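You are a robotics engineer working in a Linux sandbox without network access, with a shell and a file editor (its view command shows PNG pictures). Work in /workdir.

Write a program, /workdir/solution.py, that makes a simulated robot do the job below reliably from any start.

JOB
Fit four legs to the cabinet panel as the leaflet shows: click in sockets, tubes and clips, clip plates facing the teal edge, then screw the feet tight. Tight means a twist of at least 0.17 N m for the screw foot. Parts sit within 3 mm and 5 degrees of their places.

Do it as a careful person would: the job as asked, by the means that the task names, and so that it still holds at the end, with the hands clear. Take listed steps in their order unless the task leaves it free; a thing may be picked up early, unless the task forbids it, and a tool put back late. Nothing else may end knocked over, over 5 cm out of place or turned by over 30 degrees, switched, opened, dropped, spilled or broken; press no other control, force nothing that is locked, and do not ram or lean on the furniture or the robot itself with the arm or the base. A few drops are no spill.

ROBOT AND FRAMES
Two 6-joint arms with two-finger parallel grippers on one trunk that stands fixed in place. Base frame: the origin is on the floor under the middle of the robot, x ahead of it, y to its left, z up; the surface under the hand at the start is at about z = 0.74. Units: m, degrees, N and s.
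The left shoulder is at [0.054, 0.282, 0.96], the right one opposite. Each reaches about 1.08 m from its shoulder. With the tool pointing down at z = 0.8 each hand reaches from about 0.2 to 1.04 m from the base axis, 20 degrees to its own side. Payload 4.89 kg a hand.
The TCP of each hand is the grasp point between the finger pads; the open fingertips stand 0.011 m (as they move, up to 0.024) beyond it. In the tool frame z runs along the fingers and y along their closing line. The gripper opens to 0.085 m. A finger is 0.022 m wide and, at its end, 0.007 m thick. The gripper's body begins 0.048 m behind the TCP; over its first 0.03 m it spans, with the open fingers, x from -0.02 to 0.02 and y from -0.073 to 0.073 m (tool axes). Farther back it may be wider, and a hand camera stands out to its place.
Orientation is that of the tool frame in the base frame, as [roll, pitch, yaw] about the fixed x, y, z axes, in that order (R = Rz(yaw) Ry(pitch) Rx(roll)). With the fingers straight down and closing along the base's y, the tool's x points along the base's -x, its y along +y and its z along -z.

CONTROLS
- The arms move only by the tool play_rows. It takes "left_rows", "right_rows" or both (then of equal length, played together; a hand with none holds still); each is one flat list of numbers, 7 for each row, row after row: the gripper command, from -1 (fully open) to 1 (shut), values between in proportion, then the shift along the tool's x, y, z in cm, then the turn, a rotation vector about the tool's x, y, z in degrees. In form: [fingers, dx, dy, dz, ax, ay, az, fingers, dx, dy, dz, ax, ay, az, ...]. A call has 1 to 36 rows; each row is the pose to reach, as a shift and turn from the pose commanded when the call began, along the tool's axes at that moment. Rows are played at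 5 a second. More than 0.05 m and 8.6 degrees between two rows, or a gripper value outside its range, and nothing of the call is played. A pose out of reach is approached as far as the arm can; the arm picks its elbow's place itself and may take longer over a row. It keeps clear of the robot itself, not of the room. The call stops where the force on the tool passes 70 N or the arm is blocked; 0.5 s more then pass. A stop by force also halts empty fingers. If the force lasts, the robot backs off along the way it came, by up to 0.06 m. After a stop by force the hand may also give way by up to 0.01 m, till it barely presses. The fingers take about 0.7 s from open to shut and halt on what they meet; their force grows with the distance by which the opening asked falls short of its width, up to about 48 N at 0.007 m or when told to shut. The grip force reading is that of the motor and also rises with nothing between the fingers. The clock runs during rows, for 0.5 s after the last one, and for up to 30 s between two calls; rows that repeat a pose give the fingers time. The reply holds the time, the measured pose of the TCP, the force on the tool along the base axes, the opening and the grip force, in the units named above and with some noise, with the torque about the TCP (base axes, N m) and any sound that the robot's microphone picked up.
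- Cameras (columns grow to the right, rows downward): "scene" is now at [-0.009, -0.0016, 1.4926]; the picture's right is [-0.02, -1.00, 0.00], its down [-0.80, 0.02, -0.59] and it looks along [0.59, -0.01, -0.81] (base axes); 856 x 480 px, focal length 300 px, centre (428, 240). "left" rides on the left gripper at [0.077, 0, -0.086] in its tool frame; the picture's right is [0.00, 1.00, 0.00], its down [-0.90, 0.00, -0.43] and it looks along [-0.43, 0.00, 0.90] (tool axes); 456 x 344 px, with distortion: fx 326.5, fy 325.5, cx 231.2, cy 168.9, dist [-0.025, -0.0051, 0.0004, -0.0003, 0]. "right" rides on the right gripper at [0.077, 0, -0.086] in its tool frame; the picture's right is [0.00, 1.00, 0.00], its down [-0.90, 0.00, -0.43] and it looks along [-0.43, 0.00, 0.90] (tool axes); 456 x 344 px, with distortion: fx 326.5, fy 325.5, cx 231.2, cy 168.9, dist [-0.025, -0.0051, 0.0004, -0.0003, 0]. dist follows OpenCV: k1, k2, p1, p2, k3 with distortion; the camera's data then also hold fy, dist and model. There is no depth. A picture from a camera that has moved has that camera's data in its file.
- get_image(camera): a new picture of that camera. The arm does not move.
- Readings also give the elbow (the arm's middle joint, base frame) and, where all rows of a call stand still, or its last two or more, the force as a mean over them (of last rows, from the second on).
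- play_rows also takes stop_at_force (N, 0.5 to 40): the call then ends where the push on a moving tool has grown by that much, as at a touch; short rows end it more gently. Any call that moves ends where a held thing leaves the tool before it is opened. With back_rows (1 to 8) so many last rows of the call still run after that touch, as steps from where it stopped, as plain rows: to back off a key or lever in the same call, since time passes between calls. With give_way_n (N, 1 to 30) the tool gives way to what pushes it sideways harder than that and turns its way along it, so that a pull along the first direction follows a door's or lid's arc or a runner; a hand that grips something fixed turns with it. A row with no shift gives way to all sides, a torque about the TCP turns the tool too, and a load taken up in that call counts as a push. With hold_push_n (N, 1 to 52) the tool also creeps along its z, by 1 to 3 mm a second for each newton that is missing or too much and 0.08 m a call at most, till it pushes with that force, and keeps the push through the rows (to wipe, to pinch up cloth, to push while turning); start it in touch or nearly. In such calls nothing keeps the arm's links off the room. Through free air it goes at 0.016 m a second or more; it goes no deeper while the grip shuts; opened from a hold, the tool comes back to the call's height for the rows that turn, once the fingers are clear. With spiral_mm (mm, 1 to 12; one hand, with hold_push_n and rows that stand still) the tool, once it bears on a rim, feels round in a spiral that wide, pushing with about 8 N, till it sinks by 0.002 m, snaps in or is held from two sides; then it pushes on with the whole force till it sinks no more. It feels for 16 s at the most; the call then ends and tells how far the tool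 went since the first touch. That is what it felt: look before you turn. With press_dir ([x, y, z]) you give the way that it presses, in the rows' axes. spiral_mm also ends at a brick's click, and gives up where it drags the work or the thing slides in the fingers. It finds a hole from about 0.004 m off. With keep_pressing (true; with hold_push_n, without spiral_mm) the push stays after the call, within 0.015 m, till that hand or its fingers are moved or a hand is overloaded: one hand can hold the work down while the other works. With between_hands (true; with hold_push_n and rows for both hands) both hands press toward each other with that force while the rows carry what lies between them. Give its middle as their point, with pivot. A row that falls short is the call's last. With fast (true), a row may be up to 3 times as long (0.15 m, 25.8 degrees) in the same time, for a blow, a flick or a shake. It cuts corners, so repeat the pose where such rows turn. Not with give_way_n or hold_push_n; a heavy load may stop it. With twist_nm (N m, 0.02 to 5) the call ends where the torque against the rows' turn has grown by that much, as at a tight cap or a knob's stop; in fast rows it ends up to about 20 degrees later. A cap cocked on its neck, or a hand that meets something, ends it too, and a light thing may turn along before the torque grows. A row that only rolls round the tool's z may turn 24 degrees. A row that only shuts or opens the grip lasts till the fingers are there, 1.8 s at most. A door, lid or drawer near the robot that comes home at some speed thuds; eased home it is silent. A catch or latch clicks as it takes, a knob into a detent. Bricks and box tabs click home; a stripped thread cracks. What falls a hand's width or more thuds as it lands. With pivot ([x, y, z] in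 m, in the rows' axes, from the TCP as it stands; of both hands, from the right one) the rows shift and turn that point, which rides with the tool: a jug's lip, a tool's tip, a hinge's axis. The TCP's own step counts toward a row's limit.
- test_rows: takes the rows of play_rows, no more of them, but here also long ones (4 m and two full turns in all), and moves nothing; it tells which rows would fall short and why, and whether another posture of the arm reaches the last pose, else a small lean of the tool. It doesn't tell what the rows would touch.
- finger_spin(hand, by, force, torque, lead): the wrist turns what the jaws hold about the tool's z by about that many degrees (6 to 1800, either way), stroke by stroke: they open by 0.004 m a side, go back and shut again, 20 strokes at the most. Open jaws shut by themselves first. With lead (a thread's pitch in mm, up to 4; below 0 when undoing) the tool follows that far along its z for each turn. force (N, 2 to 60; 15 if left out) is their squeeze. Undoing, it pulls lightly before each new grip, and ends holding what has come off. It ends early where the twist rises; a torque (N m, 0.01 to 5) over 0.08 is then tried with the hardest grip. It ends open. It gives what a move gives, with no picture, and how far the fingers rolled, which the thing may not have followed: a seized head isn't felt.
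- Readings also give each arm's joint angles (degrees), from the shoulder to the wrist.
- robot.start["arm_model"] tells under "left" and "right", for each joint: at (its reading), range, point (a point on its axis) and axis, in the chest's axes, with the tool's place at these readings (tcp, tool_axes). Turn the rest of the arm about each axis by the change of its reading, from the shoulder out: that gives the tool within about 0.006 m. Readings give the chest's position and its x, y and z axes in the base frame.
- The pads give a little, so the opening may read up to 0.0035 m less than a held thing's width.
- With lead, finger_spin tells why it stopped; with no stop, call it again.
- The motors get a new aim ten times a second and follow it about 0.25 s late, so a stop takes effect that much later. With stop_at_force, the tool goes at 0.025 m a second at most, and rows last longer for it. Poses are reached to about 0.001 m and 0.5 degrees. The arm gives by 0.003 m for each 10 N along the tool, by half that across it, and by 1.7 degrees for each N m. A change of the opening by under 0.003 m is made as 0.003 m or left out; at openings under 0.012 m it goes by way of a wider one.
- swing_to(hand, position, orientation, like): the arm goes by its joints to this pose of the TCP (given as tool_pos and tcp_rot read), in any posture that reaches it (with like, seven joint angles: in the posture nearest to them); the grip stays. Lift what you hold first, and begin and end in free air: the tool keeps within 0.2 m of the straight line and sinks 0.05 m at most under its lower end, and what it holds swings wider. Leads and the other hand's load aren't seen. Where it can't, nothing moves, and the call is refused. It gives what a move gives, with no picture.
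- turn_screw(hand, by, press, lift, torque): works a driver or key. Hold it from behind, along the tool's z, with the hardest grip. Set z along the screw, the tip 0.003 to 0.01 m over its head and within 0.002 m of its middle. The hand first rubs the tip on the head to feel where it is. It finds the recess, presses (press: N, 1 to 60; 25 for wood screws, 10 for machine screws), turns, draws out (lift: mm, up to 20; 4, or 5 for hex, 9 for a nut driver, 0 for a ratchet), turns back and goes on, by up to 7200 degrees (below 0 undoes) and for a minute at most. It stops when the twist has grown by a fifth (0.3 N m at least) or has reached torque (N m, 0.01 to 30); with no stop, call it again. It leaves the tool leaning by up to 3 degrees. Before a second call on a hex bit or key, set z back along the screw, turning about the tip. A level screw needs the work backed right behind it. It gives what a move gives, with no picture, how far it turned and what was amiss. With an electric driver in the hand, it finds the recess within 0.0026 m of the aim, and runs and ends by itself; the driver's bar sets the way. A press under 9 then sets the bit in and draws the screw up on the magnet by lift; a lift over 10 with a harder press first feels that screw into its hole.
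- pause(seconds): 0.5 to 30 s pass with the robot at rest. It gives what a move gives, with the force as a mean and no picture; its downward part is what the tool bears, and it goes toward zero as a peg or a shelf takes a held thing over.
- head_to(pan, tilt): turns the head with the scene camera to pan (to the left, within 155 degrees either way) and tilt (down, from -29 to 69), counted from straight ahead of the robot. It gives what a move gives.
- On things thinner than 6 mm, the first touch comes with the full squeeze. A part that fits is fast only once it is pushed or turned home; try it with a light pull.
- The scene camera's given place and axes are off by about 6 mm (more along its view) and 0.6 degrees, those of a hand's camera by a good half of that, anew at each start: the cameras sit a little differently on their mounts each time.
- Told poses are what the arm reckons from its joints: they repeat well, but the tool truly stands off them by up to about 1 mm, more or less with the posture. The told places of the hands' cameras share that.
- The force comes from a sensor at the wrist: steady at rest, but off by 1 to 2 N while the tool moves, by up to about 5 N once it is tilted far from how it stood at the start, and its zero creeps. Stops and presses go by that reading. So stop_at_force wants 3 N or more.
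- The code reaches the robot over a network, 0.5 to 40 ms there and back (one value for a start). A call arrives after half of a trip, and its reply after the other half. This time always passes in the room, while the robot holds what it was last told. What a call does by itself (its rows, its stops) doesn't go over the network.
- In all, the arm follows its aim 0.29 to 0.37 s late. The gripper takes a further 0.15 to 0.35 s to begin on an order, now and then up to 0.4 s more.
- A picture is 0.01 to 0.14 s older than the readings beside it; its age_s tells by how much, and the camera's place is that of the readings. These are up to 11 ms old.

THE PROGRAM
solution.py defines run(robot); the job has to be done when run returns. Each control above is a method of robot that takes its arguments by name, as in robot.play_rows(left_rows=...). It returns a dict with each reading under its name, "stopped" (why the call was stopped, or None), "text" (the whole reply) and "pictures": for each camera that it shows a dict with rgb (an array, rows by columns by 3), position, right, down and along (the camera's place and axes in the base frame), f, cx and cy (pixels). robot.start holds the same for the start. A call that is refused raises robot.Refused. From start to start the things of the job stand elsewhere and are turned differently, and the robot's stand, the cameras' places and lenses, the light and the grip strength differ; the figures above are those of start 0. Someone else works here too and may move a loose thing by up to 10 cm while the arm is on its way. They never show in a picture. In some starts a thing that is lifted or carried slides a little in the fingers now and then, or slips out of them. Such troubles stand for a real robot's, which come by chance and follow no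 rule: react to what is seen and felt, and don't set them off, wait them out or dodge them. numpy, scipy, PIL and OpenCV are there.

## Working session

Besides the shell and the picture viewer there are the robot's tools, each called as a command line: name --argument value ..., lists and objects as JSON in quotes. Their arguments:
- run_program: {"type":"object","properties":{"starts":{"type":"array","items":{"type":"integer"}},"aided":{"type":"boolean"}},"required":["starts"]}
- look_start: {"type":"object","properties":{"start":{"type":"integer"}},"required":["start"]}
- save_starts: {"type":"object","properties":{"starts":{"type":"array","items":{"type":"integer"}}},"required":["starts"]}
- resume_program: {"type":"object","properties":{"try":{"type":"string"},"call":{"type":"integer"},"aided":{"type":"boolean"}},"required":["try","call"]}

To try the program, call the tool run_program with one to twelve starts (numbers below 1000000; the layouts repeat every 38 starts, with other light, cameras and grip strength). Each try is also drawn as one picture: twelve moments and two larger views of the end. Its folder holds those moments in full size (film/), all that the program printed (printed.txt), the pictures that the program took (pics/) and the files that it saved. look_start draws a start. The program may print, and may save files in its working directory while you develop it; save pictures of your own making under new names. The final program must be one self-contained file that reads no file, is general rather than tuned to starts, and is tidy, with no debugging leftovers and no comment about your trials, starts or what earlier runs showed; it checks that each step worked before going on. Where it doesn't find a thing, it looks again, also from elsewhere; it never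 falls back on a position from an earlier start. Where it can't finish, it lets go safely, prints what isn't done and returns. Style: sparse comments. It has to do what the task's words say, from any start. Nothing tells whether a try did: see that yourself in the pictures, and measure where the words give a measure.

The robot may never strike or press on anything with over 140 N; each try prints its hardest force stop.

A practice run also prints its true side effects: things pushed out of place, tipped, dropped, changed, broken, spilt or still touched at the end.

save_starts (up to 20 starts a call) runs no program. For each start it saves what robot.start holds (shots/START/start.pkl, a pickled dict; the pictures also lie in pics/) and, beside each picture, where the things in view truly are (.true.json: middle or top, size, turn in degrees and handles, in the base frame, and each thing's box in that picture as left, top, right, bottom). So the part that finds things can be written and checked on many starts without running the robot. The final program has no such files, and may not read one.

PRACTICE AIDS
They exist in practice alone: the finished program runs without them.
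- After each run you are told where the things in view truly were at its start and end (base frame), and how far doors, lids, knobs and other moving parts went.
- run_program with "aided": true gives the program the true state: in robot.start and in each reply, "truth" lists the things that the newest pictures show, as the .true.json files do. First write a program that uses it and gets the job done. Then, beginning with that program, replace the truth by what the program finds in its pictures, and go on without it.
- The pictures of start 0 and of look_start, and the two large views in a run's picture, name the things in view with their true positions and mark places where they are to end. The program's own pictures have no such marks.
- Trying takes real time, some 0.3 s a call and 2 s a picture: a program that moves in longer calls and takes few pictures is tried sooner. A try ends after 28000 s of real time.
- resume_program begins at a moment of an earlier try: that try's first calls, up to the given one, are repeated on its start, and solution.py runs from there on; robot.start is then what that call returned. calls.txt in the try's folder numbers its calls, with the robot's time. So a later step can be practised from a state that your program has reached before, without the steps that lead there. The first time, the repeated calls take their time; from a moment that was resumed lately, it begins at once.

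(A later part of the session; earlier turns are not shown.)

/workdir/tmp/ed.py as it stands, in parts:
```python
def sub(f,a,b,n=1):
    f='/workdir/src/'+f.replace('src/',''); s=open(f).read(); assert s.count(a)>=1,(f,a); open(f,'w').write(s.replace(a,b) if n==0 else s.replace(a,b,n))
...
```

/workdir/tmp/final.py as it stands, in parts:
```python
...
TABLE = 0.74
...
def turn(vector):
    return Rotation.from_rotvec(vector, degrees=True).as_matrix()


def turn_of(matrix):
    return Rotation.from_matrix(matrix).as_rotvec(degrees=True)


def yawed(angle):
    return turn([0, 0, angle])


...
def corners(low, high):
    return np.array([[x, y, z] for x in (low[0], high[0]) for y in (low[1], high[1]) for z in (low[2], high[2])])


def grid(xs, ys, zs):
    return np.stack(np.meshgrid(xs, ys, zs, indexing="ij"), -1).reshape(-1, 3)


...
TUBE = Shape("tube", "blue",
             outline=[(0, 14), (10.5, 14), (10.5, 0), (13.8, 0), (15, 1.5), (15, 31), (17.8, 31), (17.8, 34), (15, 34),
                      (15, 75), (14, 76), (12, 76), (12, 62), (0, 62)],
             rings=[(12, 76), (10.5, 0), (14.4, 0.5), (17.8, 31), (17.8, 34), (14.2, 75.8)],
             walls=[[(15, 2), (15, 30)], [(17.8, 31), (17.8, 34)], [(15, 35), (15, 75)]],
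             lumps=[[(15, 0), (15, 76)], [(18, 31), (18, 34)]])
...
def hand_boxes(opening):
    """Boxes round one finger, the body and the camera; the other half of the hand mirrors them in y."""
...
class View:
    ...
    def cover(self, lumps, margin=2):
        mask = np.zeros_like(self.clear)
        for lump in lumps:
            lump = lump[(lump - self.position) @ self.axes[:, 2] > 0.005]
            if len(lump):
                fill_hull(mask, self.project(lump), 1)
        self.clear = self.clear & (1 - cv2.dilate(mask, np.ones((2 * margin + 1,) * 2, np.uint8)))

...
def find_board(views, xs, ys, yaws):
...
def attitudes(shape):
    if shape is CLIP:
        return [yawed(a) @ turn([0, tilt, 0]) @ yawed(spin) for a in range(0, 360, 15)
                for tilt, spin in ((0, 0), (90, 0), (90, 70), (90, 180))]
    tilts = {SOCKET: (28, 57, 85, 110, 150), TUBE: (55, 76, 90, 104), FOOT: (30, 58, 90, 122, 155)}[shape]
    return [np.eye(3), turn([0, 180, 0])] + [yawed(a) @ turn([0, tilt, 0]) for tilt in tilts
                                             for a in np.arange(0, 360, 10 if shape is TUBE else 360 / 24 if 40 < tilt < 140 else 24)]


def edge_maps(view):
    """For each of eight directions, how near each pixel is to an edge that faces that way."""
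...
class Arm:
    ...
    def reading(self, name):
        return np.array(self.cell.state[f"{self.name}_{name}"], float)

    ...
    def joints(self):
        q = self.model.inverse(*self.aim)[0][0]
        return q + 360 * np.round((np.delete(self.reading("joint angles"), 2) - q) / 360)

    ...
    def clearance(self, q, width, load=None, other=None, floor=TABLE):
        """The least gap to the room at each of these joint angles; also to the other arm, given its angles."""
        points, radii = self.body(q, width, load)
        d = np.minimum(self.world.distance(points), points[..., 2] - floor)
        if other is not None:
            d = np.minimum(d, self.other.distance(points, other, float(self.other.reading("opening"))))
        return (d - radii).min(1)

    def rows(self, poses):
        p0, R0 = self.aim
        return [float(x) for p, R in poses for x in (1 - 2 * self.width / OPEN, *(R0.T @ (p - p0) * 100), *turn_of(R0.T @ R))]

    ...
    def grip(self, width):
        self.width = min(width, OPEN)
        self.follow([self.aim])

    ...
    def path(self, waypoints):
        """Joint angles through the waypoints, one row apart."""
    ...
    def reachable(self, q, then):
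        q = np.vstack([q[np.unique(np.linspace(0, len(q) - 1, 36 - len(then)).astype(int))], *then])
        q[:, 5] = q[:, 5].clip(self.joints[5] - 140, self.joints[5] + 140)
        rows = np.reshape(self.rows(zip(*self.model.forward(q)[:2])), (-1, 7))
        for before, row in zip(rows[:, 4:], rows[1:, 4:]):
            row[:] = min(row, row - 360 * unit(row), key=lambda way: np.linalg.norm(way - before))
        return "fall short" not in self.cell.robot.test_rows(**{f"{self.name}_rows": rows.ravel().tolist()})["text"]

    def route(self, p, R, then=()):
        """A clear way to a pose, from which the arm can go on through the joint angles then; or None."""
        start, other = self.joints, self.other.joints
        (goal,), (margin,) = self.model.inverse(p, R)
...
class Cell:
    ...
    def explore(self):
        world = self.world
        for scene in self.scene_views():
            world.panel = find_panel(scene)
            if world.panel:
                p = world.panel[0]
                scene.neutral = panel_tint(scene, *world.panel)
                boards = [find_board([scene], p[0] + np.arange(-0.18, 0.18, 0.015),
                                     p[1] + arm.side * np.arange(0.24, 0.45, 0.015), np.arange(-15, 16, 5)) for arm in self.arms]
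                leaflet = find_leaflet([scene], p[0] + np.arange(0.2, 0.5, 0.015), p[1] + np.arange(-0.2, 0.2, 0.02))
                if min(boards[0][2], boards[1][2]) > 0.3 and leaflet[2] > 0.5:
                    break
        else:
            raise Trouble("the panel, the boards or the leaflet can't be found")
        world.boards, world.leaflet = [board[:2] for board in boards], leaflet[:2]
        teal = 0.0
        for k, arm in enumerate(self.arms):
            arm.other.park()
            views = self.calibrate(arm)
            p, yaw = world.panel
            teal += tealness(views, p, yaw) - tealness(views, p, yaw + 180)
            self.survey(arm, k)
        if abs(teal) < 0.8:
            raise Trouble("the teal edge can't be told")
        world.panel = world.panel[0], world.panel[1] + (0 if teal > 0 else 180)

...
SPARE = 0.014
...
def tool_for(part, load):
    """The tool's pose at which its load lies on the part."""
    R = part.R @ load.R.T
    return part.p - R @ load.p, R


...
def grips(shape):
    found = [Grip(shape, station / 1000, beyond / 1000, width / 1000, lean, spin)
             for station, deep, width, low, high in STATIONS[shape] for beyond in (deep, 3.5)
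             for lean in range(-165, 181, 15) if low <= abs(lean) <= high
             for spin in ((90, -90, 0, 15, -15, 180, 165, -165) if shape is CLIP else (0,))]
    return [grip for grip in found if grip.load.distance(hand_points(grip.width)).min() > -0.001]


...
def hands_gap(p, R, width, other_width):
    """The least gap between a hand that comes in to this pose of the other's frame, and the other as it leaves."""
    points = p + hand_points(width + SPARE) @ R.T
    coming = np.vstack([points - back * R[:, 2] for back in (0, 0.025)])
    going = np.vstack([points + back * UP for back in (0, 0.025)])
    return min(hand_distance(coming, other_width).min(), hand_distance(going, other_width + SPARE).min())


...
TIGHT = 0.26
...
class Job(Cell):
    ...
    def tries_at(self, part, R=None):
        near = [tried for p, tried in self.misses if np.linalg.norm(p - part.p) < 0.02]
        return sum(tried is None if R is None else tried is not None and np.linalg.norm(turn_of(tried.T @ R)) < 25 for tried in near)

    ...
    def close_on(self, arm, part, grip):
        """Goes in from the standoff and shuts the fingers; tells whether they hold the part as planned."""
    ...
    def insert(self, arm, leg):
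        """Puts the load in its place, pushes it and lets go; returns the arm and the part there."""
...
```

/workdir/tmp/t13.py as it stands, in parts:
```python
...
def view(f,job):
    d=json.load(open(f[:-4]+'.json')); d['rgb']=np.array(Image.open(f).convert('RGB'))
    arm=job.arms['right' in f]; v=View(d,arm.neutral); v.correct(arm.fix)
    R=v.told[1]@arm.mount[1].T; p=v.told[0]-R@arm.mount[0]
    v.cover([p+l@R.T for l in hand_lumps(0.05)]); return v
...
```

```bash
cd /workdir; sed -n 1510,1901p tmp/final.py
```

```text
    for _, qg, qt, pose, grip, variant in sorted(options, key=lambda option: option[0]):
        if giver.clearance(qg, giver.gap + SPARE, giver.load)[0] > 0.025 and taker.clearance(qt, grip.width + SPARE)[0] > 0.025:
            links = taker.body(qt, grip.width)[0][0, -len(GIRTH):]
            if (giver.distance(links, qg, giver.gap) - GIRTH).min() > 0.03:
                yield pose, grip, variant


def hover_pose(seat, load):
    """Over the seat and back far enough for the hand's camera to see the seat past the load."""
    p, R = tool_for(seat, load)
    mouth = np.array([*seat.p[:2], MOUTH[seat.shape]])
    for back in (0.04, 0.05, 0.06, 0.07):
        at = p + (mouth[2] + 0.03 - seat.p[2] + seat.shape.half) * UP - back * unit(R[:, 0] * [1, 1, 0])
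        if load.distance(np.linspace(LENS, (mouth - at) @ R, 40)).min() > 0.015:
            break
    return at, R


def fit_options(world, arm, leg):
    """Attitudes in which the arm's load can be fitted, the best first, each as the part in its seat."""
    load = arm.load
    seats = [seat for seat in variants(world.seated(load.shape, leg)) if tool_for(seat, load)[1][2, 2] < -0.77]
    if not seats:
        return []
    (p, R), hover = ([np.array(x) for x in zip(*(pose(seat, load) for seat in seats))] for pose in (tool_for, hover_pose))
    _, cost = reach(arm, [hover, (p, R), (p - 0.05 * R[:, :, 2], R)])
    room = np.minimum(hand_room(world, p, R, arm.gap + SPARE), hand_room(world, p, R, arm.gap))
    cost += 20 * np.maximum(0.04 - hand_room(world, *hover, arm.gap), 0) + R[:, 2, 0]
    return [seats[k] for k in np.argsort(cost) if cost[k] < np.inf and room[k] > 0]


PITCH = 0.003
TIGHT = 0.26
# How far a part's lower end sinks below the mouth before it counts as entered, and the openings on and beside its rim.
ENTERED = {SOCKET: 0.0035, TUBE: 0.009, CLIP: 0.012, FOOT: 0.007}
PRESSING = {SOCKET: (0.03, 0.054), TUBE: (0.02, 0.044), CLIP: (0.033, 0.053)}


class Job(Cell):
    """Fetches the parts and fits them."""

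    def __init__(self, robot):
        super().__init__(robot)
        self.misses, self.doubts = [], []

    def secure(self):
        """Moves away the tubes that would roll off a board at the first touch."""
        for part in [part for part in self.world.loose if self.world.teeters(part)]:
            try:
                self.put_down(self.take(part))
            except Trouble:
                self.let_go()
        self.astray = None

    def fit(self, shape, leg):
        """Fits a part to a leg; whatever step fails, it goes on from what it then sees."""
        world, self.snapped, pressings = self.world, False, 0
        for _ in range(14):
            try:
                arm, seat = self.find_astray(shape, leg) or self.insert(self.bring(shape, leg), leg)
                self.astray = seat.p
                home = self.screw(arm, seat) if shape is FOOT else self.snapped or self.press(arm, seat)
                arm.back_off(0.06)
                pressings += 1
                if not home and pressings < 3:
                    raise Trouble(f"the {shape.name} doesn't go home")
                if not home and not self.shown(self.overview(arm, 2), leg, shape):
                    raise Trouble(f"the {shape.name} isn't seen in its place")
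                break
            except Missing:
                raise
            except Trouble as trouble:
                reason = trouble
                self.let_go()
        else:
            raise reason
        self.astray = None
        world.legs[leg].append(shape)
        if not home:
            self.doubts.append(f"the {shape.name} of leg {leg + 1} may not be home")
        with contextlib.suppress(Trouble):
            seen = self.shown(self.overview(arm, 2 if shape is CLIP else 1), leg, shape)
            if shape is CLIP and seen and twist_between(seen, world.seated(CLIP, leg)) > 4.5:
                self.doubts.append(f"the clip of leg {leg + 1} may not face the teal edge")

    def find_astray(self, shape, leg):
        """Looks for a part that got away; if it rests in its place, returns an arm for it and the part there."""
        at, self.astray = self.astray, None
        if at is None:
            return None
        self.last_seen, hole = at, self.world.hole(leg)
        if np.linalg.norm((at - hole)[:2]) < 0.08:
            arm = self.arms_for(hole)[0]
            seat = self.shown(self.overview(arm, 2), leg, shape)
            if seat:
                return arm, seat
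        self.inspect(np.array([*at[:2], TABLE + 0.02]), 0.34, 0.22)
        return None

    def bring(self, shape, leg):
        """Picks up a part of that shape; returns the arm that holds it in a grip fit for the leg."""
        world = self.world
        stock = [part for part in world.loose if part.shape is shape] or self.search(shape)
        in_the_way = lambda part: np.linalg.norm((part.p - world.panel[0])[:2]) < 0.19
        doubt = lambda part: self.tries_at(part) + (part.score < SURE) + (part.axis[2] < 0.9) / 2
        arm = self.take(min(stock, key=lambda part: doubt(part) - 2 * in_the_way(part)))
        if shape is CLIP and arm.gap < 0.045:  # Held by its ring alone, a clip may turn in the fingers.
            self.put_down(arm)
            arm = self.take(world.loose[-1])
        for _ in range(3):
            if fit_options(world, arm, leg):
                break
            arm = self.hand_over(arm)
        return arm

    def take(self, part):
        """Looks at a part closely and picks it up; returns the arm that holds it."""
        world, shape = self.world, part.shape
        views = self.inspect(part.p)
        found = [other for other in world.loose if other.shape is shape and np.linalg.norm(other.p - part.p) < 0.04]
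        self.misses.append((part.p, None))
        if not views:
            world.loose = [other for other in world.loose if other is not part]
        if not views or not found:
            self.astray = part.p
            raise Trouble(f"the {shape.name} isn't seen where it lay")
        return self.pick(min(found, key=lambda other: np.linalg.norm(other.p - part.p)), views)

    def tries_at(self, part, R=None):
        near = [tried for p, tried in self.misses if np.linalg.norm(p - part.p) < 0.02]
        return sum(tried is None if R is None else tried is not None and np.linalg.norm(turn_of(tried.T @ R)) < 25 for tried in near)

    def pick(self, part, views):
        world = self.world
        options = pick_options(world, self.arms, part)
        price = lambda way: way[0] + 2.5 * self.tries_at(part, tool_for(way[4], way[2].load)[1])
        options = [way for arm in self.arms for way in sorted((way for way in options if way[1] is arm), key=price)[:20]]
        for cost, arm, grip, opening, part_turned in sorted(options, key=price):
            p, R = tool_for(part_turned, grip.load)
            arm.other.park()
            arm.width = opening
            if arm.go(p - STANDOFF * R[:, 2], R, arm.model.inverse([p, p + 0.06 * UP], [R, R])[0]):
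                break
        else:
            raise Trouble(f"the {part.shape.name} can't be reached")
        view = arm.look()
        fresh = settle(part_turned, views + [view], world.ground)
        there = rate(refine(fresh, [view], (0.002,)), [view])
        if there.score < -0.25 or np.linalg.norm(fresh.p - part.p) > 0.006 or twist_between(fresh, part_turned) > 15:
            raise Trouble(f"the {part.shape.name} isn't where it lay")
        self.misses.append((part.p, R))
        if not self.close_on(arm, fresh, grip):
            arm.grip(opening)
            arm.back_off(STANDOFF)
            self.astray = part.p if arm.gap < 0.01 else None
            raise Trouble(f"the fingers don't get hold of the {part.shape.name}")
        world.loose.remove(part)
        arm.shift(0.02 * UP, step=0.007)
        arm.shift(0.06 * UP)
        return arm

    def close_on(self, arm, part, grip):
        """Goes in from the standoff and shuts the fingers; tells whether they hold the part as planned."""
        p, R = tool_for(part, grip.load)
        arm.gap = grip.width
        arm.line(p - 0.045 * R[:, 2], R)
        arm.line(p, R, step=0.005, stop_at_force=8)
        if np.linalg.norm(arm.pose[0] - p) > 0.004:
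            return False
        arm.gap = arm.clasp(grip.width)
        if not -0.004 < arm.gap - grip.width < 0.003:
            return False
        arm.load = part.seen_from(*arm.pose)
        arm.load.p[1] = grip.load.p[1]
        return True

    def measure(self, arm, views):
        """Finds how the load sits between the fingers now; the first view is the hand's own."""
        views = [views[0].halved(), *views[1:]]
        arm.load = gauge(arm.load, arm.gap, arm.pose, views)

    def hand_over(self, giver):
        """Passes the load to the other hand, in a grip that it can be fitted in; returns that arm."""
        taker = giver.other
        taker.park()
        for pose, grip, variant in itertools.islice(handover_options(self.world, giver), 0, 60, 3):
            if not giver.go(*pose):
                continue
            giver.load, first = variant, giver.look()
            self.measure(giver, [first])
            p, R = tool_for(giver.held, grip.load)
            taker.width = grip.width + SPARE
            if taker.go(p - STANDOFF * R[:, 2], R, taker.model.inverse(p, R)[0]):
                break
        else:
            raise Trouble(f"the {giver.load.shape.name} can't be handed over")
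        self.measure(giver, [giver.look(), taker.look()])
        if hands_gap(*tool_for(giver.load, grip.load), grip.width, giver.gap) < 0.001 or not self.close_on(taker, giver.held, grip):
            taker.grip(grip.width + SPARE)
            taker.back_off(STANDOFF)
            taker.park()
            return giver
        giver.release()
        giver.back_off(0.06)
        giver.park()
        return taker

    def aim_at(self, arm, leg):
        """Hovers by the leg and looks; returns the load as it will sit there."""
        world, shape = self.world, arm.load.shape
        arm.other.park()
        for _ in range(3):
            for seat in fit_options(world, arm, leg)[:12]:
                p, R = tool_for(seat, arm.load)
                if arm.go(*hover_pose(seat, arm.load), arm.model.inverse(p, R)[0]):
                    break
            else:
                break
            view = arm.look()
            self.measure(arm, [view])
            view.cover([arm.held.placed(shape.hull)], 4)
            seen = self.sight([view], leg)
            if seen is None or np.linalg.norm(seen - world.hole(leg)) > 0.005:
                self.overview(arm)
            elif np.linalg.norm(turn_of(tool_for(seat, arm.load)[1].T @ R)) < 12:
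                seat.p[:2] = seen[:2]
                return seat
        raise Trouble(f"the {shape.name} can't be brought to its place")

    def enter(self, arm, seat):
        """Lowers the load into its seat, feeling for it if need be; tells whether it went in."""
        shape = seat.shape
        p, R = tool_for(seat, arm.load)
        mouth = p + (MOUTH[shape] - seat.p[2] + shape.half) * UP
        entered = lambda: self.snapped or arm.pose[0][2] < mouth[2] - ENTERED[shape]
        arm.line(mouth + 0.02 * UP, R)
        arm.line(mouth + 0.005 * UP, R, step=0.008)
        met = arm.line(p - 0.0045 * UP, R, step=0.003, stop_at_force=4) or self.snapped
        if not entered():
            arm.push(15 if shape is SOCKET else 8)
        if not entered():
            arm.push(15 if shape is SOCKET else 10, spiral_mm=4)
        if met and entered():
            return True
        arm.line(np.array([*arm.aim[0][:2], mouth[2] + 0.03]), step=0.01)
        return False

    def insert(self, arm, leg):
        """Puts the load in its place, pushes it and lets go; returns the arm and the part there."""
        shape = arm.load.shape
        for _ in range(3):
            seat = self.aim_at(arm, leg)
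            if self.enter(arm, seat):
                break
        else:
            raise Trouble(f"the {shape.name} doesn't go in")
        for force in (6,) if shape is FOOT else (24, 38) if lean_of(arm.load) < 8 and shape is not CLIP else (20,):
            if not self.snapped:
                arm.push(force, 12)
        seat.p[:2] = arm.held.p[:2]
        arm.release()
        return arm, seat

    def stand_over(self, arm, at, width):
        """Brings the hand, pointing down and this far open, to a place on a leg."""
        p, R = arm.aim
        far = np.linalg.norm(p - at) > 0.07 or np.linalg.norm((p - at)[:2]) > 0.03
        if far or angle_between(R[:, 2], -UP) > 8:
            if not far:
                arm.back_off(0.05)
            arm.width = width
            for extra in (0, 30, -30, 60, -60, 90, -90, 135, -135, 180):
                down = yawed(np.degrees(np.arctan2(-R[1, 0], -R[0, 0])) + extra) @ DOWN
                if arm.go(at + 0.05 * UP, down, arm.model.inverse(at - 0.02 * UP, down)[0]):
                    break
            else:
                raise Trouble(f"the {arm.name} hand can't get over the leg")
        R = turn(np.degrees(np.cross(arm.aim[1][:, 2], -UP))) @ arm.aim[1]
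        arm.width = max(width, arm.width)
        if arm.line(at, R, step=0.005, stop_at_force=12):
            raise Trouble(f"the {arm.name} hand met something over the leg")

    def press(self, arm, seat):
        """Pushes a part home with the fingertips on its rim; tells whether it clicked."""
        width, spread = PRESSING[seat.shape]
        rim = seat.p + (seat.shape.half + tip_reach(width)) * UP
        self.stand_over(arm, rim + 0.016 * UP, spread)
        arm.grip(width)
        arm.line(rim - 0.006 * UP, step=0.003, stop_at_force=4)
        for force in (30, 42, 52, 52):
            if not self.snapped and arm.pose[0][2] > rim[2] - 0.005:
                arm.push(force, 12)
        arm.shift(0.008 * UP)
        arm.grip(spread)
        return self.snapped

    def screw(self, arm, seat):
        """Turns a foot in stroke by stroke and tightens it; tells whether it is felt to be down."""
        home, sign = seat.p + 0.028 * UP, arm.model.sign
        self.stand_over(arm, home + 0.009 * UP, 0.066)
        for sweep in (165, 120, 80, 45):
            circuit = np.c_[np.tile(arm.joints[:5], (25, 1)), np.linspace(-sweep, sweep, 25)]
            points, radii = arm.body(circuit, 0.066)
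            if (self.world.leaflet_distance(points) - radii).min() > 0.005:
                break
        gone, twist, stalls = 0.0, 0.0, 0
        while twist < TIGHT - 0.04:
            if gone > 2200 or stalls > 2:
                raise Trouble("the foot doesn't get tight")
            arm.roll(-sweep - arm.joints[5] * sign)
            idle = arm.reading("wrist_torque")[2]
            arm.grip(0)
            if abs(arm.reading("opening") - 0.051) > 0.004:
                raise Trouble("the foot isn't between the fingers")
            before = arm.joints[5]
            stopped = twist > 0.07 or arm.roll(2 * sweep, PITCH * (gone < 1300), 10, twist_nm=0.1)
            twist = arm.reading("wrist_torque")[2] - idle
            if stopped:
                twist = self.tighten(arm, idle)
            gone, stalls = gone + max(abs(arm.joints[5] - before), 60), stalls + (twist > 0.07)
            arm.grip(0.066)
        top = seat.p + (FOOT.half + tip_reach(0.036)) * UP
        arm.line(top + 0.012 * UP, step=0.01)
        arm.grip(0.036)
        arm.line(top - 0.004 * UP, step=0.002, stop_at_force=4)
        return abs(arm.pose[0][2] - top[2]) < 0.003

    def tighten(self, arm, idle):
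        """Turns on in small steps as long as the twist grows, up to what is needed; returns the twist."""
        twists = [arm.reading("wrist_torque")[2] - idle]
        while twists[-1] < TIGHT and arm.joints[5] * arm.model.sign < 170 and (len(twists) < 6 or twists[-1] > twists[-5] + 0.03):
            arm.roll(3)
            twists.append(arm.reading("wrist_torque")[2] - idle)
        return twists[-1]

    def put_down(self, arm):
        """Sets the load down on a free spot, standing or lying flat."""
        world, load = self.world, arm.load
        middle = world.boards[self.arms.index(arm)][0] + [0.1, 0, 0]
        spots = middle + grid(np.arange(-0.2, 0.21, 0.02), np.arange(-0.14, 0.15, 0.02), [0])
        spots[:, 2] = world.height(spots)
        level = np.ptp(world.height(spots[:, None] + np.vstack([circle(0.02, 0, 6), circle(0.05, 0, 12)])), axis=1) < 0.001
        room = np.minimum(world.distance(spots + 0.11 * UP), world.distance(spots + 0.035 * UP) + 0.075) + 0.05 * level
        room -= 0.03 * np.linalg.norm((spots - middle)[:, :2], axis=1)
        askew = wrap(4 * np.degrees(np.arctan2(load.axis[0], load.axis[2]))) / 4
        for tilt, k, yaw in itertools.product((askew, 0), np.argsort(-room)[:30:3], (0, 90, -90, 180)):
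            R = yawed(yaw) @ DOWN @ turn([0, -tilt, 0])
            drop = -(load.placed(load.shape.hull) @ R[2]).min()
            p = spots[k] - R @ load.p * [1, 1, 0] + max(drop, 0.024) * UP
            clear = hand_room(world, p[None], R[None], arm.gap + SPARE)[0] > -0.001
            if clear and arm.go(p + 0.06 * UP, R, arm.model.inverse(p, R)[0]):
                arm.line(p + 0.012 * UP)
                arm.line(p - 0.008 * UP, step=0.003, stop_at_force=4)
                break
        world.loose.append(arm.held)
        arm.release()
        arm.back_off(0.07)

    def let_go(self):
        for arm in self.arms:
            with contextlib.suppress(Trouble):
                if arm.pose[0][2] < TABLE + 0.16:
                    if not arm.load:
                        arm.grip(max(arm.width, float(arm.reading("opening")) + 0.008))
                    arm.shift(0.05 * UP, step=0.01, stop_at_force=15)
                if arm.load:
                    arm.other.park()
                    self.put_down(arm)


def run(robot):
    job = Job(robot)
    steps = [(shape, leg) for shape in SHAPES for leg in range(2 if shape is CLIP else 4)]
    try:
        job.explore()
        job.secure()
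        while steps:
            job.fit(*steps[0])
            steps.pop(0)
    except (Trouble, robot.Refused) as trouble:
        print(f"Stopped: {trouble}.")
        print("Not done:", ", ".join(f"{shape.name} of leg {leg + 1}" for shape, leg in steps))
        job.let_go()
    for arm in job.arms:
        try:
            arm.park()
        except Trouble as trouble:
            print(trouble)
    for doubt in job.doubts:
        print(f"Not confirmed: {doubt}.")
    if not steps and not job.doubts:
        print("All four legs are fitted and their feet are tight.")
```

```bash
cd /workdir; awk 'length>126{print FILENAME": "FNR": "length}' tmp/final.py | wc -l; grep -n "DEV" src/*.py | head -60; cat tmp/ed.py; cat > tmp/unused.py <<'E'
import ast,sys,re,collections
src=open('/workdir/tmp/final.py').read(); t=ast.parse(src)
names=collections.Counter(re.findall(r'[A-Za-z_]\w*',src))
for n in ast.walk(t):
    if isinstance(n,(ast.FunctionDef,ast.ClassDef)) and names[n.name]<2 and not n.name.startswith('__'): print('unused def',n.name)
    if isinstance(n,ast.Attribute) and isinstance(n.ctx,ast.Store):
        if not any(isinstance(m,ast.Attribute) and m.attr==n.attr and isinstance(m.ctx,ast.Load) for m in ast.walk(t)): print('unused attr',n.attr,n.lineno)
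    if isinstance(n,ast.FunctionDef):
        st={m.id for m in ast.walk(n) if isinstance(m,ast.Name) and isinstance(m.ctx,ast.Store)}|{a.arg for a in n.args.args}
        ld={m.id for m in ast.walk(n) if isinstance(m,ast.Name) and isinstance(m.ctx,ast.Load)}
        u=st-ld-{'_','self'}
        if u: print('unused local',n.name,u)
for n in t.body:
    if isinstance(n,ast.Assign):
        for m in ast.walk(n.targets[0]):
            if isinstance(m,ast.Name) and names[m.id]<2: print('unused const',m.id)
    if isinstance(n,(ast.Import,ast.ImportFrom)):
        for a in n.names:
            if names[(a.asname or a.name)]<2: print('unused import',a.name)
E
python tmp/unused.py
```

```text
12
src/a_base.py:24:    def __init__(self, text): import dev; dev.log('RAISE', text); super().__init__(text)  # DEV
src/b_shapes.py:1:from a_base import *  # DEV
src/c_vision.py:1:from b_shapes import *  # DEV
src/c_vision.py:35:        self.picture = picture  # DEV
src/c_vision.py:44:        view.full = self  # DEV
src/d_parts.py:1:from c_vision import *  # DEV
src/e_world.py:1:from d_parts import *  # DEV
src/e_world.py:19:        self.name = '+'.join(s.name for s in shapes)  # DEV
src/f_arm.py:1:from e_world import *  # DEV
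src/f_arm.py:202:        view.tool = p, R  # DEV
src/g_cell.py:1:from f_arm import *  # DEV
src/g_cell.py:2:import dev  # DEV
src/g_cell.py:29:        dev.call(self, name, arguments)  # DEV
src/g_cell.py:80:                dev.log('fix', arm.name, arm.fix * [1e3, 1e3, 1e3, 1, 1, 1], len(views), self.world.panel, arm.neutral)  # DEV
src/g_cell.py:100:        dev.stock(self, views, middle, span)  # DEV
src/g_cell.py:118:                        dev.tried.append((sign, tone, spot, part))  # DEV
src/g_cell.py:120:        dev.stocked(self, views, middle, span)  # DEV
src/g_cell.py:165:                    dev.log('search', shape.name, spot)  # DEV
src/g_cell.py:180:        dev.sighted(self, views, leg, seen)  # DEV
src/g_cell.py:194:        dev.log('   shown', shape.name, leg, best.score, 'bare', bare, (best.p - seat.p)[:2] * 1e3, 'yaw', turn_of(best.R @ seat.R.T)[2])  # DEV
src/g_cell.py:208:            dev.save('over', self, views)  # DEV
src/g_cell.py:227:            dev.log('legs', some, misses * 1e3, (p - world.panel[0]) * 1e3, wrap(yaw - world.panel[1]))  # DEV
src/h_grips.py:1:from g_cell import *  # DEV
src/i_job.py:1:from h_grips import *  # DEV
src/i_job.py:20:            dev.log('SECURE', dev.show(part))  # DEV
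src/i_job.py:117:            dev.log('NO PICK', len(options))  # DEV
src/i_job.py:119:        dev.log('pick', arm.name, dev.show(part), 'cost', cost, 'lean', lean_of(grip.load), 'w', opening, 'tilt', angle_between(R[:, 2], -UP))  # DEV
src/i_job.py:123:        dev.log('   fresh', dev.show(fresh), 'there', there.score)  # DEV
src/i_job.py:125:            dev.shot('moved', [view], [fresh])  # DEV
src/i_job.py:145:            dev.log('   BLOCKED', arm.pose[0] - p)  # DEV
src/i_job.py:148:        dev.log('   gap', arm.gap, arm.reading('ft_force'))  # DEV
src/i_job.py:157:        old = arm.load  # DEV
src/i_job.py:160:        dev.measured(self, arm, views, old)  # DEV
src/i_job.py:173:            dev.log('handover', pose[0], 'z', pose[1][:, 2], R[:, 2], 'lean', lean_of(grip.load))  # DEV
src/i_job.py:204:            dev.log('aim', arm.name, leg, None if seen is None else (seen - world.hole(leg))[:2] * 1e3)  # DEV
src/i_job.py:221:        dev.log('   touch', (arm.pose[0] - mouth) * 1e3, arm.reading('ft_force'), met)  # DEV
src/i_job.py:224:            dev.log('   nudge', (arm.pose[0] - mouth) * 1e3, arm.reading('ft_force'))  # DEV
src/i_job.py:227:            dev.log('   SPIRAL', (arm.pose[0] - mouth) * 1e3, arm.reading('ft_force'))  # DEV
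src/i_job.py:245:                dev.log('   push', force, (arm.held.p - seat.p) * 1e3, arm.reading('ft_force'), self.snapped)  # DEV
src/i_job.py:276:        dev.log('   rim', (arm.pose[0] - rim) * 1e3, arm.reading('ft_force'), arm.reading('opening'))  # DEV
src/i_job.py:280:                dev.log('   press', force, (arm.pose[0] - rim) * 1e3, arm.reading('ft_force'), self.snapped)  # DEV
src/i_job.py:306:            dev.log('   stroke', abs(arm.joints[5] - before), idle, arm.reading('wrist_torque'), arm.reading('ft_force'), (arm.pose[0] - home) * 1e3)  # DEV
src/i_job.py:315:        dev.log('   proud', (arm.pose[0] - top) * 1e3)  # DEV
src/i_job.py:324:        dev.log('     twists', np.round(twists, 2))  # DEV
src/i_job.py:346:        dev.log('put down', dev.show(arm.held), arm.pose[0] - p, tilt)  # DEV
src/i_job.py:364:    dev.wrap(robot)  # DEV
src/i_job.py:365:    if dev.RESUME[0]: return work(*dev.restore(robot))  # DEV
src/i_job.py:368:    return work(job, steps)  # DEV
src/i_job.py:369:def work(job, steps):  # DEV
src/i_job.py:370:    robot = job.robot  # DEV
src/i_job.py:372:        if dev.RESUME[0]: job.explore = lambda: None  # DEV
src/i_job.py:374:        if dev.RESUME[0]: del job.explore  # DEV
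src/i_job.py:375:        if dev.RESUME[0] and len(steps) < 14: job.secure = lambda: None  # DEV
src/i_job.py:377:        if 'secure' in job.__dict__: del job.secure  # DEV
src/i_job.py:379:            dev.log('STEP', steps[0][0].name, steps[0][1]); dev.checkpoint(job, steps)  # DEV
def sub(f,a,b,n=1):
    f='/workdir/src/'+f.replace('src/',''); s=open(f).read(); assert s.count(a)>=1,(f,a); open(f,'w').write(s.replace(a,b) if n==0 else s.replace(a,b,n))
def between(f,a,b,new):
    f='/workdir/src/'+f.replace('src/',''); s=open(f).read(); i=s.index(a); j=s.index(b,i+1) if b else len(s); open(f,'w').write(s[:i]+new+s[j:])
unused def run
unused local pick {'cost'}
unused attr radius 145
```

```bash
cd /workdir; grep -n "\.radius" src/*.py tmp/final.py | head; awk 'length>126{print FNR": "$0}' tmp/final.py; sed -n 358,394p src/i_job.py; for f in a_base b_shapes c_vision d_parts e_world f_arm g_cell h_grips i_job; do echo "--- $f"; head -5 src/$f.py; done
```

```text
src/b_shapes.py:30:        self.half, self.radius = outline[:, 1].max() / 2000, outline[:, 0].max() / 1000
tmp/final.py:145:        self.half, self.radius = outline[:, 1].max() / 2000, outline[:, 0].max() / 1000
523:     wood = np.vstack([grid([-0.104, -0.12], np.linspace(-0.2, 0.2, 15), [0]), face([-0.225, 0.225], np.arange(0, 0.13, 0.02))])
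554:                                              for a in np.arange(0, 360, 10 if shape is TUBE else 360 / 24 if 40 < tilt < 140 else 24)]
589:             maps = [cv2.GaussianBlur(cut(cv2.dilate(image.astype(np.float32), spread)), (0, 0), 1.0) for image in edge_maps(view)]
592:             patches.append((view, scale, sliding_window_view(maps, (2 * slack + 1,) * 2, (1, 2)), at[:, 1] * (2 * slack + 1) + at[:, 0]))
1053:             roomy, passable = ((gaps >= np.minimum(np.minimum(ends[0] + slope * gone, ends[1] + 0.2 * left) - 0.002, 0.025)).all()
1086:         view.cover([p + corners(*box) * [1, s, 1] @ R.T for box in hand_boxes(float(self.other.reading("opening")))[:2] for s in (1, -1)
1160:                                      p[1] + arm.side * np.arange(0.24, 0.45, 0.015), np.arange(-15, 16, 5)) for arm in self.arms]
1265:             spots = list(grid([max(x - 0.19, 0.29), x + 0.02, x + 0.22], y + np.arange(shift - 0.66, 0.67, 0.22), [TABLE + 0.02]))
1511:         if giver.clearance(qg, giver.gap + SPARE, giver.load)[0] > 0.025 and taker.clearance(qt, grip.width + SPARE)[0] > 0.025:
1640:         return sum(tried is None if R is None else tried is not None and np.linalg.norm(turn_of(tried.T @ R)) < 25 for tried in near)
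1707:         if hands_gap(*tool_for(giver.load, grip.load), grip.width, giver.gap) < 0.001 or not self.close_on(taker, giver.held, grip):
1840:         while twists[-1] < TIGHT and arm.joints[5] * arm.model.sign < 170 and (len(twists) < 6 or twists[-1] > twists[-5] + 0.03):
                if arm.load:
                    arm.other.park()
                    self.put_down(arm)


def run(robot):
    dev.wrap(robot)  # DEV
    if dev.RESUME[0]: return work(*dev.restore(robot))  # DEV
    job = Job(robot)
    steps = [(shape, leg) for shape in SHAPES for leg in range(2 if shape is CLIP else 4)]
    return work(job, steps)  # DEV
def work(job, steps):  # DEV
    robot = job.robot  # DEV
    try:
        if dev.RESUME[0]: job.explore = lambda: None  # DEV
        job.explore()
        if dev.RESUME[0]: del job.explore  # DEV
        if dev.RESUME[0] and len(steps) < 14: job.secure = lambda: None  # DEV
        job.secure()
        if 'secure' in job.__dict__: del job.secure  # DEV
        while steps:
            dev.log('STEP', steps[0][0].name, steps[0][1]); dev.checkpoint(job, steps)  # DEV
            job.fit(*steps[0])
            steps.pop(0)
    except (Trouble, robot.Refused) as trouble:
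        print(f"Stopped: {trouble}.")
        print("Not done:", ", ".join(f"{shape.name} of leg {leg + 1}" for shape, leg in steps))
        job.let_go()
    for arm in job.arms:
        try:
            arm.park()
        except Trouble as trouble:
            print(trouble)
    for doubt in job.doubts:
        print(f"Not confirmed: {doubt}.")
    if not steps and not job.doubts:
        print("All four legs are fitted and their feet are tight.")
--- a_base
import contextlib
import copy
import functools
import itertools

--- b_shapes
from a_base import *  # DEV

INNER, OUTLINE, MARK = range(3)


--- c_vision
from b_shapes import *  # DEV


def sample(image, pixels):
    pixels = np.asarray(pixels, np.float32)
--- d_parts
from c_vision import *  # DEV

PAR = {SOCKET: 0.6, TUBE: 0.51, CLIP: 0.68, FOOT: 0.6}


--- e_world
from d_parts import *  # DEV

PANEL = ((-0.15, -0.1245, -0.018), (0.15, 0.1175, 0))
SEAT = {SOCKET: TABLE + 0.025, TUBE: TABLE + 0.061, CLIP: TABLE + 0.066, FOOT: TABLE + 0.098}
MOUTH = {SOCKET: PANEL_TOP, TUBE: TABLE + 0.044, CLIP: TABLE + 0.099, FOOT: TABLE + 0.099}
--- f_arm
from e_world import *  # DEV

SPINE = np.array([(k, t) for k, n in enumerate((8, 3, 2, 4)) for t in np.linspace(0, 1, n + 1)[1:]])
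GIRTH = np.array([0.055] * 13 + [0.05, 0.045, 0.042, 0.04])

--- g_cell
from f_arm import *  # DEV
import dev  # DEV

LIKELY, SURE, ALIKE = -0.02, 0.06, 0.64
# The tone to look for, its heights over the table, and the part's tone; a standing tube shows by its dark mouth.
--- h_grips
from g_cell import *  # DEV

SPARE = 0.014
STANDOFF = 0.07
PLATE = 0.011
--- i_job
from h_grips import *  # DEV

PITCH = 0.003
TIGHT = 0.26
# How far a part's lower end sinks below the mouth before it counts as entered, and the openings on and beside its rim.
```

```bash
cd /workdir; cp -r src src_041; cat > tmp/tidy.py <<'E'
import sys; sys.path.insert(0,'/workdir/tmp')
from ed import *
sub('b_shapes.py',"self.half, self.radius = outline[:, 1].max() / 2000, outline[:, 0].max() / 1000","self.half = outline[:, 1].max() / 2000")
sub('c_vision.py','''    wood = np.vstack([grid([-0.104, -0.12], np.linspace(-0.2, 0.2, 15), [0]), face([-0.225, 0.225], np.arange(0, 0.13, 0.02))])
''','''    wood = np.vstack([grid([-0.104, -0.12], np.linspace(-0.2, 0.2, 15), [0]),
                      face([-0.225, 0.225], np.arange(0, 0.13, 0.02))])
''')
sub('d_parts.py','''    return [np.eye(3), turn([0, 180, 0])] + [yawed(a) @ turn([0, tilt, 0]) for tilt in tilts
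                                             for a in np.arange(0, 360, 10 if shape is TUBE else 360 / 24 if 40 < tilt < 140 else 24)]
''','''    leaning = [yawed(a) @ turn([0, tilt, 0]) for tilt in tilts
               for a in range(0, 360, 10 if shape is TUBE else 15 if 40 < tilt < 140 else 24)]
    return [np.eye(3), turn([0, 180, 0])] + leaning
''')
sub('d_parts.py','''            maps = [cv2.GaussianBlur(cut(cv2.dilate(image.astype(np.float32), spread)), (0, 0), 1.0) for image in edge_maps(view)]
''','''            maps = [cv2.GaussianBlur(cut(cv2.dilate(image.astype(np.float32), spread)), (0, 0), 1.0)
                    for image in edge_maps(view)]
''')
sub('d_parts.py','''            patches.append((view, scale, sliding_window_view(maps, (2 * slack + 1,) * 2, (1, 2)), at[:, 1] * (2 * slack + 1) + at[:, 0]))
''','''            windows = sliding_window_view(maps, (2 * slack + 1,) * 2, (1, 2))
            patches.append((view, scale, windows, at[:, 1] * (2 * slack + 1) + at[:, 0]))
''')
sub('f_arm.py','''            roomy, passable = ((gaps >= np.minimum(np.minimum(ends[0] + slope * gone, ends[1] + 0.2 * left) - 0.002, 0.025)).all()
                               for slope in (0.2, 0.05))
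''','''            arriving = np.minimum(ends[1] + 0.2 * left, 0.027)
            roomy, passable = ((gaps >= np.minimum(ends[0] + slope * gone, arriving) - 0.002).all() for slope in (0.2, 0.05))
''')
sub('f_arm.py','''        view.cover([p + corners(*box) * [1, s, 1] @ R.T for box in hand_boxes(float(self.other.reading("opening")))[:2] for s in (1, -1)
                    if np.linalg.norm(p - view.position) < 0.4])
''','''        if np.linalg.norm(p - view.position) < 0.4:
            finger = hand_boxes(float(self.other.reading("opening")))[:2]
            view.cover([p + corners(*box) * [1, s, 1] @ R.T for box in finger for s in (1, -1)])
''')
sub('f_arm.py','''        return "fall short" not in self.cell.robot.test_rows(**{f"{self.name}_rows": rows.ravel().tolist()})["text"]
''','''        try:
            return "fall short" not in self.cell.robot.test_rows(**{f"{self.name}_rows": rows.ravel().tolist()})["text"]
        except self.cell.robot.Refused:
            return False
''')
sub('g_cell.py','''                boards = [find_board([scene], p[0] + np.arange(-0.18, 0.18, 0.015),
                                     p[1] + arm.side * np.arange(0.24, 0.45, 0.015), np.arange(-15, 16, 5)) for arm in self.arms]
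''','''                xs, aside = p[0] + np.arange(-0.18, 0.18, 0.015), np.arange(0.24, 0.45, 0.015)
                boards = [find_board([scene], xs, p[1] + arm.side * aside, np.arange(-15, 16, 5)) for arm in self.arms]
''')
sub('g_cell.py','''            spots = list(grid([max(x - 0.19, 0.29), x + 0.02, x + 0.22], y + np.arange(shift - 0.66, 0.67, 0.22), [TABLE + 0.02]))
''','''            ys = y + np.arange(shift - 0.66, 0.67, 0.22)
            spots = list(grid([max(x - 0.19, 0.29), x + 0.02, x + 0.22], ys, [TABLE + 0.02]))
''')
sub('h_grips.py','''        if giver.clearance(qg, giver.gap + SPARE, giver.load)[0] > 0.025 and taker.clearance(qt, grip.width + SPARE)[0] > 0.025:
''','''        if min(giver.clearance(qg, giver.gap + SPARE, giver.load)[0], taker.clearance(qt, grip.width + SPARE)[0]) > 0.025:
''')
sub('i_job.py','''    def tries_at(self, part, R=None):
        near = [tried for p, tried in self.misses if np.linalg.norm(p - part.p) < 0.02]
        return sum(tried is None if R is None else tried is not None and np.linalg.norm(turn_of(tried.T @ R)) < 25 for tried in near)
''','''    def tries_at(self, part, R=None):
        """How often a part in this place was gone for; given R, with the tool in about that attitude."""
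        near = [tried for p, tried in self.misses if np.linalg.norm(p - part.p) < 0.02]
        if R is None:
            return sum(tried is None for tried in near)
        return sum(np.linalg.norm(turn_of(tried.T @ R)) < 25 for tried in near if tried is not None)
''')
sub('i_job.py',"for cost, arm, grip, opening, part_turned in sorted","for _, arm, grip, opening, part_turned in sorted")
sub('i_job.py',"'cost', cost, 'lean'","'cost', _, 'lean'")
sub('i_job.py','''        if hands_gap(*tool_for(giver.load, grip.load), grip.width, giver.gap) < 0.001 or not self.close_on(taker, giver.held, grip):
''','''        gap = hands_gap(*tool_for(giver.load, grip.load), grip.width, giver.gap)
        if gap < 0.001 or not self.close_on(taker, giver.held, grip):
''')
sub('i_job.py','''        while twists[-1] < TIGHT and arm.joints[5] * arm.model.sign < 170 and (len(twists) < 6 or twists[-1] > twists[-5] + 0.03):
''','''        growing = lambda: len(twists) < 6 or twists[-1] > twists[-5] + 0.03
        while twists[-1] < TIGHT and arm.joints[5] * arm.model.sign < 170 and growing():
''')
sub('i_job.py','''            except Trouble as trouble:
                reason = trouble
''','''            except (Trouble, ValueError) as trouble:
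                reason = trouble
''')
sub('i_job.py',"except (Trouble, robot.Refused) as trouble:","except (Trouble, ValueError, robot.Refused) as trouble:")
E
python tmp/tidy.py; grep -n "radius" src/dev.py; cat > tmp/build.py <<'E'
import re
heads={'b_shapes':'Shapes of the parts and the hand','c_vision':'Pictures and furniture','d_parts':'Finding parts in pictures',
 'e_world':'The table','f_arm':'Moving an arm','g_cell':'Looking round','h_grips':'Choosing grips','i_job':'The job'}
out='"""Fits four legs to the cabinet panel: sockets, tubes, clips at the teal edge, then the screw feet."""\n'
for n in 'a_base b_shapes c_vision d_parts e_world f_arm g_cell h_grips i_job'.split():
    t=''.join(l for l in open(f'/workdir/src/{n}.py') if not l.rstrip().endswith('# DEV')).strip('\n')
    if n in heads: out+=f'# {heads[n]}\n\n'+('\n' if t.startswith('def ') else '')
    out+=t+'\n\n\n'
out=out.rstrip('\n')+'\n'
open('/workdir/tmp/final.py','w').write(out)
compile(out,'final','exec')
print(len(out.splitlines()),'lines; dev refs:',len(re.findall(r'\bdev\b',out)),'max width',max(map(len,out.splitlines())))
E
python tmp/build.py; python tmp/unused.py; cp tmp/final.py solution.py; python -c "
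import time; t=time.time(); import solution; print(time.time()-t, len(solution.grips(solution.TUBE)))"; grep -n "#" solution.py
```

```text
1932 lines; dev refs: 0 max width 126
unused def run
0.4714930057525635 86
118:# Shapes of the parts and the hand
302:# Pictures and furniture
544:# Finding parts in pictures
811:# The table
898:# Moving an arm
1135:# Looking round
1138:# The tone to look for, its heights over the table, and the part's tone; a standing tube shows by its dark mouth.
1358:# Choosing grips
1364:# Where on its axis a part is gripped, how far the fingertips go past that and the width there (mm),
1365:# and the range of angles between the fingers and the way the part goes in.
1565:# The job
1569:# How far a part's lower end sinks below the mouth before it counts as entered, and the openings on and beside its rim.
1642:        if shape is CLIP and arm.gap < 0.045:  # Held by its ring alone, a clip may turn in the fingers.
```

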